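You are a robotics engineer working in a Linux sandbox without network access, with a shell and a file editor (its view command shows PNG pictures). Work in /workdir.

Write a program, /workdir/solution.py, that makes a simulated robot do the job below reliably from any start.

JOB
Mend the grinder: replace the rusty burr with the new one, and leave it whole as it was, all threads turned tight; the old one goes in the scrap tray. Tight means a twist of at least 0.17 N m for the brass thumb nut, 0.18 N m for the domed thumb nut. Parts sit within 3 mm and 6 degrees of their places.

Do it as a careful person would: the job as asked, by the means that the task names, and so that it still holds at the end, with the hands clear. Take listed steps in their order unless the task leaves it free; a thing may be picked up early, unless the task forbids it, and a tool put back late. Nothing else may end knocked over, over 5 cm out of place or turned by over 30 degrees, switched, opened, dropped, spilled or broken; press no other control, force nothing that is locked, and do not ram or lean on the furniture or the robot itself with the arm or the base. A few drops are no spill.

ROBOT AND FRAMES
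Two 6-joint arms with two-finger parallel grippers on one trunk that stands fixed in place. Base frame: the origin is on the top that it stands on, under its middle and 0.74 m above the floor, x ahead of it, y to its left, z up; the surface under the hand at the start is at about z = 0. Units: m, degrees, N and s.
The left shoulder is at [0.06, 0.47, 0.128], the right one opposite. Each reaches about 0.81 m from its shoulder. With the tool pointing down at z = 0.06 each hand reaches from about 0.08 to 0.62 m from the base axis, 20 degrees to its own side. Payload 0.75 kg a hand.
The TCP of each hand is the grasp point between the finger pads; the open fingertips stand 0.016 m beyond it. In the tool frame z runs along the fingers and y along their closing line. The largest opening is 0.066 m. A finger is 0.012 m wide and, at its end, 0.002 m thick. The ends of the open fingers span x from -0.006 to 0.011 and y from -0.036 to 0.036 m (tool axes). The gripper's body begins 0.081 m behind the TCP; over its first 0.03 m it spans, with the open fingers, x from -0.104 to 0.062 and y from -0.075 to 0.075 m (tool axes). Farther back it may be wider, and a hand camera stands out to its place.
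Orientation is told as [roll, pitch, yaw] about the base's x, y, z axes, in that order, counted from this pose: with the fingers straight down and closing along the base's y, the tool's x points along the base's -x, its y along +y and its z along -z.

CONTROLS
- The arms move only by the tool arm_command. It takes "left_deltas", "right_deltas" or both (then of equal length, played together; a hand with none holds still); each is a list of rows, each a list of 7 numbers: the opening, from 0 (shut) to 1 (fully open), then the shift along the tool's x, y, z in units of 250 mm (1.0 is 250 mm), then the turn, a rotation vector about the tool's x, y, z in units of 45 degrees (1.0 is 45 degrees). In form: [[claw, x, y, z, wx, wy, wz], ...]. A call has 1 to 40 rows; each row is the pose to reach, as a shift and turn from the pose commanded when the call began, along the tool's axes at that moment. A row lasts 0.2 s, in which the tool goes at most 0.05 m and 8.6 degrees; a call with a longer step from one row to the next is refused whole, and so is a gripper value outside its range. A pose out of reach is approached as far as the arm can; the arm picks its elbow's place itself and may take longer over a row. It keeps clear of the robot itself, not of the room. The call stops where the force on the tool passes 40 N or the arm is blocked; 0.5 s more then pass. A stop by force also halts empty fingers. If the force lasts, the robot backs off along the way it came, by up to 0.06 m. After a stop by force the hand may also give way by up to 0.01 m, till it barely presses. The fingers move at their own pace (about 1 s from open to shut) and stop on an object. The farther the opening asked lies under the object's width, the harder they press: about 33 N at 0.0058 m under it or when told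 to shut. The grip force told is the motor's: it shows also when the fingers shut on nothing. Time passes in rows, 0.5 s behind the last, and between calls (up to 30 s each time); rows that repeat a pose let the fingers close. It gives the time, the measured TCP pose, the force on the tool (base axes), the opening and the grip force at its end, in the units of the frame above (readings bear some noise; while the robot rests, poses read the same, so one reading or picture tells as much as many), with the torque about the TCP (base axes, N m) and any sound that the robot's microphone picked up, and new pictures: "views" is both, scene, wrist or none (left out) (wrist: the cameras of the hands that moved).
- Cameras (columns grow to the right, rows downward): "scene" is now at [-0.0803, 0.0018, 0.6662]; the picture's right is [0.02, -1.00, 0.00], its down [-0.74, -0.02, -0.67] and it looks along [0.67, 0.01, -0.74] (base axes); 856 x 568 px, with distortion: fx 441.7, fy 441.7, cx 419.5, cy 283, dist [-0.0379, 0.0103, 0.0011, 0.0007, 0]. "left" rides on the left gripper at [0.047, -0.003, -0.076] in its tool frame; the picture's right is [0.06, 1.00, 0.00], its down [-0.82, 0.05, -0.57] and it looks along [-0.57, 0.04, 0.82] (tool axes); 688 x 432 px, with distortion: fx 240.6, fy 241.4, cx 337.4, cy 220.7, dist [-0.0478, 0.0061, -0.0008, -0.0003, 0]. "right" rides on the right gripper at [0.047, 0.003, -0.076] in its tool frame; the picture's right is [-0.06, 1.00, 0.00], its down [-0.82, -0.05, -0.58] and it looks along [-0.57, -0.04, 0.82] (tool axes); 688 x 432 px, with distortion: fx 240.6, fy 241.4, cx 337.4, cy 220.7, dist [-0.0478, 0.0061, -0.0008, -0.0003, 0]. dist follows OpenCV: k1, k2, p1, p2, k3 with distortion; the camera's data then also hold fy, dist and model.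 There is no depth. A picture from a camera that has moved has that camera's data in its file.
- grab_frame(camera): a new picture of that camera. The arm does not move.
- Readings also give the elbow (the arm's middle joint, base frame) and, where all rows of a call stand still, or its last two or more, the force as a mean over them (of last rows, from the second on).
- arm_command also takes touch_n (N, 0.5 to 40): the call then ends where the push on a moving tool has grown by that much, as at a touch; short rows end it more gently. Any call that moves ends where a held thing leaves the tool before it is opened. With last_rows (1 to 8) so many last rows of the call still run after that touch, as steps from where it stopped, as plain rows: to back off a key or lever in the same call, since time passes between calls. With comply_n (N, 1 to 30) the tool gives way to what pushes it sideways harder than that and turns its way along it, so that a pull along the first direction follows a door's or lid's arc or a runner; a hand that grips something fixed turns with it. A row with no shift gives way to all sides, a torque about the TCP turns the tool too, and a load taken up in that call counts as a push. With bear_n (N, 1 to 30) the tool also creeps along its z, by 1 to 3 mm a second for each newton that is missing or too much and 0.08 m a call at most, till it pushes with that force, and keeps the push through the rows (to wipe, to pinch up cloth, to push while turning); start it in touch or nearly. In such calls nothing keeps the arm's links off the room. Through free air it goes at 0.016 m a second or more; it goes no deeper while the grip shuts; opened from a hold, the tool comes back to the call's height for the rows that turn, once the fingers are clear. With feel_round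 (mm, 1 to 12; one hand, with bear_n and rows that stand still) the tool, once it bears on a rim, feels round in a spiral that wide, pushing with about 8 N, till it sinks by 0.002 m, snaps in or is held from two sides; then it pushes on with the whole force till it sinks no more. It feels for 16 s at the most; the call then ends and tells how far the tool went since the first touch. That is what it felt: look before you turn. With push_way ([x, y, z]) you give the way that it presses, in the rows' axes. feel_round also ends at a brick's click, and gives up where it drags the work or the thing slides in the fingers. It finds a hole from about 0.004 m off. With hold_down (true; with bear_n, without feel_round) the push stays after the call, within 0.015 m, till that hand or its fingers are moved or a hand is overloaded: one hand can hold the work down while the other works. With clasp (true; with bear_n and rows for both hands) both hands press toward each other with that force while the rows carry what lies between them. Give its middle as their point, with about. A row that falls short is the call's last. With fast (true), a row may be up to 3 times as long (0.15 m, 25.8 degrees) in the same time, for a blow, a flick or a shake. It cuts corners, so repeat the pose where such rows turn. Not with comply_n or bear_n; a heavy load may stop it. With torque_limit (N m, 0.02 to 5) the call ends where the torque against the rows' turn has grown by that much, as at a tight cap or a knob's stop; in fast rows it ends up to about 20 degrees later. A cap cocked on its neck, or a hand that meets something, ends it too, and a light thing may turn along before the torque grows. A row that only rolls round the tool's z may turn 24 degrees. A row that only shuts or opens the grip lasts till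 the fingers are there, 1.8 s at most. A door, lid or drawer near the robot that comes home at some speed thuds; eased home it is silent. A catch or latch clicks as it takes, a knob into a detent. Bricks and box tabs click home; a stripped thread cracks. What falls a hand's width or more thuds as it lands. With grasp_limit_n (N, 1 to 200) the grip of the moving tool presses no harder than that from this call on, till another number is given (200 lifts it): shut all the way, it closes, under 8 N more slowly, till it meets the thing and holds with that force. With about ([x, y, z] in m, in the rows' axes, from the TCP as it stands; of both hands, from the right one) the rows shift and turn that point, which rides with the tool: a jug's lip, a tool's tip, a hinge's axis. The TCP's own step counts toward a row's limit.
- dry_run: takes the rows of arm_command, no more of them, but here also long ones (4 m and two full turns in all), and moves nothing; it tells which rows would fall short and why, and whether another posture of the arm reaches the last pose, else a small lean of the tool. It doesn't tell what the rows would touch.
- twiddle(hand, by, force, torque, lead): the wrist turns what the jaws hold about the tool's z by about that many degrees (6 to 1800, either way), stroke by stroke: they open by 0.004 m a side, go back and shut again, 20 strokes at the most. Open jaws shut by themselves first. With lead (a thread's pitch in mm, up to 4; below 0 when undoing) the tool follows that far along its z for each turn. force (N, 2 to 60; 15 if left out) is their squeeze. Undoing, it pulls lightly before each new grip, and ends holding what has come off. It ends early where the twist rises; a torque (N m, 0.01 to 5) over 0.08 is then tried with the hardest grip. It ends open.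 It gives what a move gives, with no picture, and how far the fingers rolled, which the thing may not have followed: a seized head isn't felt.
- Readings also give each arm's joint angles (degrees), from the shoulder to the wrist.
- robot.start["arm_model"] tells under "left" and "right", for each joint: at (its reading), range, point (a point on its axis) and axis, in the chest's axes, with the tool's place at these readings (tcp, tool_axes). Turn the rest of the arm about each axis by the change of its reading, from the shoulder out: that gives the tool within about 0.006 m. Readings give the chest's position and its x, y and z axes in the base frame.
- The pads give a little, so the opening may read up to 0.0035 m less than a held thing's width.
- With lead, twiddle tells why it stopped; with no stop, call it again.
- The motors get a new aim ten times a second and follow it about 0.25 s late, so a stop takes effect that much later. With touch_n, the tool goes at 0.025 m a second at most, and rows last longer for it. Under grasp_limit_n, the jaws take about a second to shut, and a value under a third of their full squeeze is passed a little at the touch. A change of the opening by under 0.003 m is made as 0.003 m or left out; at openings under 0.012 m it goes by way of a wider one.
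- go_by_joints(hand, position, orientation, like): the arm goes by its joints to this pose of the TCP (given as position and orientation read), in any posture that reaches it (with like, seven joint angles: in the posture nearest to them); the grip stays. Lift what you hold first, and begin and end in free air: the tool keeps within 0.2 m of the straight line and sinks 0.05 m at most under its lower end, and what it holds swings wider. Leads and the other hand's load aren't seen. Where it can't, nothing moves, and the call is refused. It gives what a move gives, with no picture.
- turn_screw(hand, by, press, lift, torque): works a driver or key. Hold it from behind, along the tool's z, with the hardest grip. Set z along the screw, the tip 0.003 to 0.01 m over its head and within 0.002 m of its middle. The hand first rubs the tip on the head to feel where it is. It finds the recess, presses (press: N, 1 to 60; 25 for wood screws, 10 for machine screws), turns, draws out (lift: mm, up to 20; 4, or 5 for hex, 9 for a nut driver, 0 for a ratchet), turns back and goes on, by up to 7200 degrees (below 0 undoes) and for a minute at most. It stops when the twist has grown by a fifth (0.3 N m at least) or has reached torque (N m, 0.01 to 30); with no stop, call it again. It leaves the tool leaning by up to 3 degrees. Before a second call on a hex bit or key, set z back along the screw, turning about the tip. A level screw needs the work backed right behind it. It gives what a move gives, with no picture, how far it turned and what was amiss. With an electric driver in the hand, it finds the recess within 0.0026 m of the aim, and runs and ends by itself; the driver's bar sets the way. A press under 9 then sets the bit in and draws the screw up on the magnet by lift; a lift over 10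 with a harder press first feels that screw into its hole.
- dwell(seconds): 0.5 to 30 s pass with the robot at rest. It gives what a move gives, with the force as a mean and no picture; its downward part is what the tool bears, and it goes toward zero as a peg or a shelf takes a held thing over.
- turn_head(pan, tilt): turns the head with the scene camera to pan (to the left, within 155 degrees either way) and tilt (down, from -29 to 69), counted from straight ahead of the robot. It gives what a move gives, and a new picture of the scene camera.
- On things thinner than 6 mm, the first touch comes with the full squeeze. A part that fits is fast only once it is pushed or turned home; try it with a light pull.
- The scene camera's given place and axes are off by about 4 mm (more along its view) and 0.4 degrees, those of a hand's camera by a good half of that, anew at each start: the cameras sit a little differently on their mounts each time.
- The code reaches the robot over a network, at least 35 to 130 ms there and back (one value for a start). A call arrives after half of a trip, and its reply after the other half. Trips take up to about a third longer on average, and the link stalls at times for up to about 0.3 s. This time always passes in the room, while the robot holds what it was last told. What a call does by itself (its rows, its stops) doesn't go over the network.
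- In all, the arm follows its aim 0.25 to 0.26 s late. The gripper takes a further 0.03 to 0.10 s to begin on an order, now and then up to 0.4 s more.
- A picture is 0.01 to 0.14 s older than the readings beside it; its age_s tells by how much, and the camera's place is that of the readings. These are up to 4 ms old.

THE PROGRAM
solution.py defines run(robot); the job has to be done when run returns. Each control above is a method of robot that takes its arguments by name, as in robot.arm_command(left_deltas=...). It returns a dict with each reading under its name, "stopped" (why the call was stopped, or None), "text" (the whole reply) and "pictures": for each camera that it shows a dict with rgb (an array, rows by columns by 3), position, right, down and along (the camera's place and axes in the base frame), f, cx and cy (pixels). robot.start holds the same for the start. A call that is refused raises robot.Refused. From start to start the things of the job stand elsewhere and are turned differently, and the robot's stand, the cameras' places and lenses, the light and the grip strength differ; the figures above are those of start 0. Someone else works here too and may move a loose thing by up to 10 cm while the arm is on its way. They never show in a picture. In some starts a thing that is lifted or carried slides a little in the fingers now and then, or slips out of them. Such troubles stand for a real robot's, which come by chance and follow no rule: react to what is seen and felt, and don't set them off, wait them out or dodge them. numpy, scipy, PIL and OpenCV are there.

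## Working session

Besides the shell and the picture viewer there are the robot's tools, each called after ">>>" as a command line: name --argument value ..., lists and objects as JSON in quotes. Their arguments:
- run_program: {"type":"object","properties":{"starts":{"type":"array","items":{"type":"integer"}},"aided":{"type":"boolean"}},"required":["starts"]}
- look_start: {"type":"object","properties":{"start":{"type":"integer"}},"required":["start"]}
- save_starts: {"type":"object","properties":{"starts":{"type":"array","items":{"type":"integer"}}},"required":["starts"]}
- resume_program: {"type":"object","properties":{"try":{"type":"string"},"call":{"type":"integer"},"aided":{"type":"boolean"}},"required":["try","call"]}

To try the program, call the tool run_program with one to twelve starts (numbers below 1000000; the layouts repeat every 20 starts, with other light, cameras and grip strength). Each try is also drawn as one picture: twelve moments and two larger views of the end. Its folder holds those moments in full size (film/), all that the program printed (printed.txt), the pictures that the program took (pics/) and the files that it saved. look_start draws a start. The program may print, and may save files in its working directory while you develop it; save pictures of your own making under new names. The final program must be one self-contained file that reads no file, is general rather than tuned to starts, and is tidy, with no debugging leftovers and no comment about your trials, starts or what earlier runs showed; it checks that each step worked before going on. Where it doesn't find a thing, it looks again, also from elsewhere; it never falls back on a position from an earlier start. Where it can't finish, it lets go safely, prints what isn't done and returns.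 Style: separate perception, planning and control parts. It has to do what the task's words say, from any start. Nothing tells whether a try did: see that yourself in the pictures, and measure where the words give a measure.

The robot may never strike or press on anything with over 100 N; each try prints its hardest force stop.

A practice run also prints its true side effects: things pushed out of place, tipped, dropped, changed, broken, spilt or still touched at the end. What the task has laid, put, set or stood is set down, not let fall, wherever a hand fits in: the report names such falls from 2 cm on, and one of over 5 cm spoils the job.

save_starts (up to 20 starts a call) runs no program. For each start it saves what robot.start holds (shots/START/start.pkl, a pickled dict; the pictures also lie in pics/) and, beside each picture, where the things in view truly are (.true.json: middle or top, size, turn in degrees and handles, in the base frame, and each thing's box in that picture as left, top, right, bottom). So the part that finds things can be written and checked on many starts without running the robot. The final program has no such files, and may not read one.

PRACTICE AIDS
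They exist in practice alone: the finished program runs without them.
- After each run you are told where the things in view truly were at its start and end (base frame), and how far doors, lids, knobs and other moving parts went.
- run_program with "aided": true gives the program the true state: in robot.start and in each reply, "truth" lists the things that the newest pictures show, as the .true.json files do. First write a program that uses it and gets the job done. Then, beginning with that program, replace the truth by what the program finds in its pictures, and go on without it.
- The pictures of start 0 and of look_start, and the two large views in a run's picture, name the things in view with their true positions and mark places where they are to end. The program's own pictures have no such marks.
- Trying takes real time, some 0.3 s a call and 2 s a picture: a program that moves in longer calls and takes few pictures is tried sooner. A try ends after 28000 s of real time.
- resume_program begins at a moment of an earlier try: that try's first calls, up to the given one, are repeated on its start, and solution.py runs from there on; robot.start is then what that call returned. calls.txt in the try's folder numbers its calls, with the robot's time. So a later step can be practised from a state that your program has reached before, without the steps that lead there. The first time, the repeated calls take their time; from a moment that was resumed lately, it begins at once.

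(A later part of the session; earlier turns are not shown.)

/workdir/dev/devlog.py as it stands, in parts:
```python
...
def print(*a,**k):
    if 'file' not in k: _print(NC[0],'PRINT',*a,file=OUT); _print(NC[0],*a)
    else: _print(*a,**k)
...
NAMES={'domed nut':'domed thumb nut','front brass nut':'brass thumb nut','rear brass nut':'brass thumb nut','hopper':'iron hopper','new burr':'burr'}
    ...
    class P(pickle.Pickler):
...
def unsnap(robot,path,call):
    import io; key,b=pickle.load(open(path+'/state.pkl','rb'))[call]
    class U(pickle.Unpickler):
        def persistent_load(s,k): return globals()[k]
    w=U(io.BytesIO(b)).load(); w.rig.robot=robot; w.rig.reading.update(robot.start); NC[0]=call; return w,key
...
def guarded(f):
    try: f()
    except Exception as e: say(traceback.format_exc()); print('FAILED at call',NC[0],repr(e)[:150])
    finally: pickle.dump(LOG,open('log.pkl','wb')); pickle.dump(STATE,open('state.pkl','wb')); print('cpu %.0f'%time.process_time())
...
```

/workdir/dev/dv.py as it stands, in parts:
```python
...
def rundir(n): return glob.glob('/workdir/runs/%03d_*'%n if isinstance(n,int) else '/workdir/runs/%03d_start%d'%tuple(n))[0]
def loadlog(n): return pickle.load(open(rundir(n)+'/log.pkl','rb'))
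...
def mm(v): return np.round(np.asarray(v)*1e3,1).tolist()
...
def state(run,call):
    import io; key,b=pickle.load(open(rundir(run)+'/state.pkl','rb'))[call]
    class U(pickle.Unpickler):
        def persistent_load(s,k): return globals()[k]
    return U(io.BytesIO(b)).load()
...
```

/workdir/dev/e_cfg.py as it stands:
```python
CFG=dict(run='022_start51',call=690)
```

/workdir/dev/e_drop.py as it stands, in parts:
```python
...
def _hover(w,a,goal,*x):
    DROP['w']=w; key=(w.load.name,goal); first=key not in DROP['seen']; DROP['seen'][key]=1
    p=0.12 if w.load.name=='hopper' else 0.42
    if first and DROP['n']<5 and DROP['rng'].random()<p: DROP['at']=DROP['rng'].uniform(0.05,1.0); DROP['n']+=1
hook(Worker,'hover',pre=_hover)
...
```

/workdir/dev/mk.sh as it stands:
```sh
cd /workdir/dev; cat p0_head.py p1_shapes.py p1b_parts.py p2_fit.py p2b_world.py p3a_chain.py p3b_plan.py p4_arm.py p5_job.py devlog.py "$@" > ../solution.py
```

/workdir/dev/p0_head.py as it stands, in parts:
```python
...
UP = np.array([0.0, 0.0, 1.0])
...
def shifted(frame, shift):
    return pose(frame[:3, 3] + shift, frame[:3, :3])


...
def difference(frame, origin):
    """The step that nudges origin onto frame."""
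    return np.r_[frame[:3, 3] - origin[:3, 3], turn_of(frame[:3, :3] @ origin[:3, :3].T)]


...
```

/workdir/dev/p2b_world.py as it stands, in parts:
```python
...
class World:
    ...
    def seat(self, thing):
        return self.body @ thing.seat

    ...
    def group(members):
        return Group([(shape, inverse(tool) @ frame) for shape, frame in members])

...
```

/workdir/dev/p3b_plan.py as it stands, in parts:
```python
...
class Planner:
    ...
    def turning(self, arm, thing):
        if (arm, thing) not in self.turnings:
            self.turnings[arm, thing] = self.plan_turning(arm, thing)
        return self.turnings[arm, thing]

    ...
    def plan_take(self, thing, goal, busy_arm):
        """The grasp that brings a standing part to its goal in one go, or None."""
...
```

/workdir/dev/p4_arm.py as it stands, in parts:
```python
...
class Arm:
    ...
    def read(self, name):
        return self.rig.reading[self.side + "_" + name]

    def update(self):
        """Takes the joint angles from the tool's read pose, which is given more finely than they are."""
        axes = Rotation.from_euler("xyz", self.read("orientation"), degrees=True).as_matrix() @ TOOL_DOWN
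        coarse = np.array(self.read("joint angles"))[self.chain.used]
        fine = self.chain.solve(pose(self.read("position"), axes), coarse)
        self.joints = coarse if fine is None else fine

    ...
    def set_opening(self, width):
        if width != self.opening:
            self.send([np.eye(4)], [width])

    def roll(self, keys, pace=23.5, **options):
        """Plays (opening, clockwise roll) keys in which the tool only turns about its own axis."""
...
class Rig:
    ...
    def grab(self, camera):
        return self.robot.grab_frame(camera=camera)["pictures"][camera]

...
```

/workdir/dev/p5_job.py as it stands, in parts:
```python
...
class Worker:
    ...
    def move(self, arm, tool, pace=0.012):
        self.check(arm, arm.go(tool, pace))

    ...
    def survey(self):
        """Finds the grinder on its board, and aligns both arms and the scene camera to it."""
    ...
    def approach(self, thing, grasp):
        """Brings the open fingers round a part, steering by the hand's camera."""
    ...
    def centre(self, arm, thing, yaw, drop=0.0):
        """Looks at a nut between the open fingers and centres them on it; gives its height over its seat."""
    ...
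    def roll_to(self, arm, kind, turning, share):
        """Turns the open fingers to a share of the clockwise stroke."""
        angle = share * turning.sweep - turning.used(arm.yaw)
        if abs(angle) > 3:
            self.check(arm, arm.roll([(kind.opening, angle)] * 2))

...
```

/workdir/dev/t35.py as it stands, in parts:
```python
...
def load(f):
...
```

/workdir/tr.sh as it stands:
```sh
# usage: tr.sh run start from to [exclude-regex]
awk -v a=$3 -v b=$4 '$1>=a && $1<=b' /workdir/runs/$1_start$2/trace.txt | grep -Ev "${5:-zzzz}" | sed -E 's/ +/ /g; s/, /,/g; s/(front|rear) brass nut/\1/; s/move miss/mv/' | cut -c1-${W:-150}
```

```bash
cd /workdir/dev; cat > e_loose.py <<'E'
def run(robot):
    st_=pickle.load(open('/workdir/runs/'+CFG['run']+'/state.pkl','rb'))
    w,key=unsnap(robot,'/workdir/runs/'+CFG['run'],max(st_))
    for a in w.arms: a.update(); a.lead=np.zeros(6); a.opening=a.width
    w.busy=None
    for t in w.world.stack: t.frame=w.world.seat(t); t.seated=t.placed=True
    def go():
        w.survey()
        for t in [w.world.nuts[1],w.world.nuts[0],w.world.dome]:
            w.planner.turnings={}
            g=w.planner.plan_take(t,'aside',w.busy)
            if g is None: print('no plan',t.name); continue
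            a=g.arm; w.approach(t,g); w.roll_to(a,t.kind,w.turning(a,t),1); w.centre(a,t,a.yaw); a.set_opening(0.0); tw=[]
            for i in range(22):
                a.roll([(0,-1.5)]*4); tw.append(a.read('ft_torque')[2])
            print(t.name,tw)
            a.set_opening(t.kind.opening); w.move(a,shifted(a.pose,.022*UP))
    guarded(go)
E
echo "CFG=dict(run='022_start59')" > e_cfg.py; sh mk.sh e_cfg.py e_loose.py; tail -2 ../runs/022_start59/calls.txt
```

```text
864 1449.0 s arm_command
865 1453.5 s arm_command
```

>>> resume_program --try "022_start59" --call 865

```text
start 59: the program ran to its end; ended at 1605 s after 89 calls; force stops 0; side effects: none; picture: runs/023_start59/film.png
truly, at the start (base frame, m): grounds drawer middle [0.271, 0.06, 0.045], turned -90.0 degrees; burr middle [0.204, 0.209, 0.03], turned -109.0 degrees; iron hopper middle [0.295, 0.06, 0.124], turned -90.0 degrees; crank middle [0.295, 0.017, 0.169], turned -90.0 degrees; brass thumb nut middle [0.238, 0.117, 0.109], turned -90.0 degrees; brass thumb nut middle [0.352, 0.003, 0.109], turned -90.0 degrees; domed thumb nut middle [0.295, 0.06, 0.173], turned -90.0 degrees; rusty burr middle [0.295, 0.06, 0.115], turned -90.0 degrees; scrap top [0.28, -0.365, 0.004], turned -90.0 degrees; coffee grinder middle [0.295, 0.06, 0.092], turned -90.0 degrees; grinder parts board middle [0.355, 0.06, 0.006], turned -90.0 degrees; scrap tray middle [0.28, -0.365, 0.011], turned -90.0 degrees; grinder leaflet middle [0.644, 0.115, 0.133], turned -89.0 degrees
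truly, at the end (base frame, m): grounds drawer middle [0.27, 0.058, 0.045], turned -92.0 degrees; burr middle [0.294, 0.058, 0.115], turned -107.0 degrees; iron hopper middle [0.293, 0.057, 0.124], turned -92.0 degrees; crank middle [0.292, 0.015, 0.169], turned -91.0 degrees; brass thumb nut middle [0.239, 0.116, 0.109], turned -55.0 degrees; brass thumb nut middle [0.349, -0.002, 0.109], turned 118.0 degrees; domed thumb nut middle [0.294, 0.057, 0.173], turned 50.0 degrees; rusty burr middle [0.289, -0.365, 0.022], turned -107.0 degrees; scrap top [0.28, -0.365, 0.004], turned -90.0 degrees; coffee grinder middle [0.294, 0.057, 0.092], turned -92.0 degrees; grinder parts board middle [0.355, 0.061, 0.006], turned -90.0 degrees; scrap tray middle [0.28, -0.365, 0.011], turned -90.0 degrees; grinder leaflet middle [0.644, 0.115, 0.133], turned -89.0 degrees
774 no plan rear brass nut
809 front brass nut [-0.16, -0.16, -0.18, 0.0, -0.08, -0.01, -0.03, -0.08, 0.01, -0.08, -0.13, -0.17, -0.24, -0.26, -0.21, -0.23, -0.14, -0.07, -0.09, -0.08, -0.03, -0.07]
851 domed nut [-0.14, -0.39, -0.38, -0.36, -0.25, -0.27, -0.2, -0.23, -0.16, -0.16, -0.12, -0.11, -0.12, -0.1, -0.04, -0.05, -0.06, 0.02, -0.03, -0.07, -0.03, -0.02]
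853 cpu 41
```

```bash
cd /workdir/dev; grep "BRING crank seat" ../runs/022_start51/trace.txt ../runs/022_start54/trace.txt; cat > e_loose.py <<'E'
def run(robot):
    w,key=unsnap(robot,'/workdir/runs/'+CFG['run'],CFG['call'])
    def yaw(a,t):
        w.rig.grab(a.side); c=[x for x in TR[0] if x['name']==NAMES[t.name]]
        return min(c,key=lambda x:np.linalg.norm(x['centre']-t.frame[:3,3]))['yaw']
    def go():
        for t in [w.world.nuts[0],w.world.nuts[1]]:
            w.planner.turnings={}
            g=w.planner.plan_take(t,'aside',w.busy)
            a=g.arm; w.approach(t,g); y0=yaw(a,t); w.roll_to(a,t.kind,w.turning(a,t),0.7); w.centre(a,t,a.yaw); a.set_opening(0.0); tw=[]
            for i in range(36):
                a.roll([(0,-1.0)]*4); y=yaw(a,t)-y0; tw.append('%d/%d/%d'%(-100*a.read('ft_torque')[2],y,a.width*1e4-230))
                if y>22: break
            print(t.name,y0,' '.join(tw)); tw=[]
            for i in range(40):
                a.roll([(0,1.5)]*4); y=yaw(a,t)-y0; tw.append('%d/%d/%d'%(100*a.read('ft_torque')[2],y,a.width*1e4-230))
            print('  cw',' '.join(tw))
            a.set_opening(t.kind.opening); w.move(a,shifted(a.pose,.022*UP))
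    guarded(go)
E
N=$(grep "BRING crank seat" ../runs/022_start51/trace.txt | cut -d' ' -f1); echo "CFG=dict(run='022_start51',call=$N)" > e_cfg.py; sh mk.sh e_cfg.py e_loose.py; echo $N
```

```text
../runs/022_start51/trace.txt:690 BRING crank seat t 1191.5
../runs/022_start54/trace.txt:703 BRING crank seat t 1178.1
690
```

>>> resume_program --try "022_start51" --call 690 --aided true

```text
start 51: the program ran to its end; ended at 1435 s after 282 calls; force stops 0; side effects: none; picture: runs/024_start51/film.png
truly, at the start (base frame, m): grounds drawer middle [0.272, 0.06, 0.045], turned -90.0 degrees; burr middle [0.32, 0.22, 0.03], turned -80.0 degrees; iron hopper middle [0.295, 0.06, 0.124], turned -90.0 degrees; crank middle [0.295, 0.017, 0.169], turned -90.0 degrees; brass thumb nut middle [0.238, 0.117, 0.109], turned -90.0 degrees; brass thumb nut middle [0.352, 0.003, 0.109], turned -90.0 degrees; domed thumb nut middle [0.295, 0.06, 0.173], turned -90.0 degrees; rusty burr middle [0.295, 0.06, 0.115], turned -90.0 degrees; scrap top [0.28, -0.365, 0.004], turned -90.0 degrees; coffee grinder middle [0.295, 0.06, 0.092], turned -90.0 degrees; grinder parts board middle [0.355, 0.06, 0.006], turned -90.0 degrees; scrap tray middle [0.28, -0.365, 0.011], turned -90.0 degrees; grinder leaflet middle [0.649, 0.026, 0.133], turned -87.0 degrees
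truly, at the end (base frame, m): grounds drawer middle [0.27, 0.058, 0.045], turned -92.0 degrees; burr middle [0.293, 0.057, 0.115], turned -89.0 degrees; iron hopper middle [0.294, 0.057, 0.124], turned -92.0 degrees; crank middle [0.42, 0.177, 0.03], turned -90.0 degrees; brass thumb nut middle [0.239, 0.116, 0.109], turned -77.0 degrees; brass thumb nut middle [0.349, -0.002, 0.109], turned 141.0 degrees; domed thumb nut middle [0.24, 0.24, 0.022], turned 40.0 degrees; rusty burr middle [0.291, -0.362, 0.022], turned -150.0 degrees; scrap top [0.28, -0.365, 0.004], turned -90.0 degrees; coffee grinder middle [0.294, 0.057, 0.092], turned -92.0 degrees; grinder parts board middle [0.355, 0.06, 0.006], turned -90.0 degrees; grinder leaflet middle [0.649, 0.026, 0.133], turned -87.0 degrees; scrap tray middle [0.28, -0.365, 0.011], turned -90.0 degrees
746 front brass nut -65.0 14/0/4 25/1/4 31/2/4 31/3/4 25/4/4 28/5/4 26/6/4 23/7/4 24/8/4 13/10/4 21/11/4 12/12/4 13/13/4 12/15/4 10/16/4 8/17/4 6/18/4 7/19/4 6/20/4 4/21/1 5/23/1
826   cw 0/22/1 0/21/1 1/20/1 4/18/1 6/17/1 12/16/1 8/14/1 12/13/1 14/12/1 12/11/1 19/10/1 20/9/1 23/8/1 28/7/1 28/6/1 27/5/1 31/4/1 36/3/1 35/2/1 40/0/1 42/0/1 44/-1/1 46/-2/1 47/-3/4 47/-4/4 48/-5/4 51/-6/4 48/-7/6 48/-7/8 52/-8/8 47/-8/9 47/-9/9 50/-9/11 46/-10/11 48/-10/11 39/-11/13 42/-11/13 40/-11/13 35/-12/15 32/-12/15
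890 rear brass nut 145.0 16/0/18 19/1/18 30/1/18 25/2/18 23/4/18 20/4/18 23/6/18 22/6/18 22/8/18 19/8/18 15/9/18 15/11/18 8/12/18 10/13/18 12/14/18 9/15/18 10/16/18 4/17/18 6/18/18 1/19/18 5/20/18 1/22/18 4/22/18 3/23/18
970   cw 8/23/18 2/21/18 3/20/18 8/19/18 8/17/18 14/16/18 11/15/18 15/13/18 19/12/18 16/11/18 17/9/18 -3/9/15 5/9/13 5/9/11 5/9/9 5/9/8 9/9/6 8/9/4 14/9/4 16/8/1 21/8/1 19/8/1 21/8/1 20/7/1 25/6/1 23/5/1 28/5/1 28/4/1 30/3/1 34/2/1 30/1/1 31/1/1 36/0/1 40/-1/1 38/-2/1 44/-2/4 38/-3/4 42/-3/4 37/-4/6 47/-4/6
972 cpu 21
```

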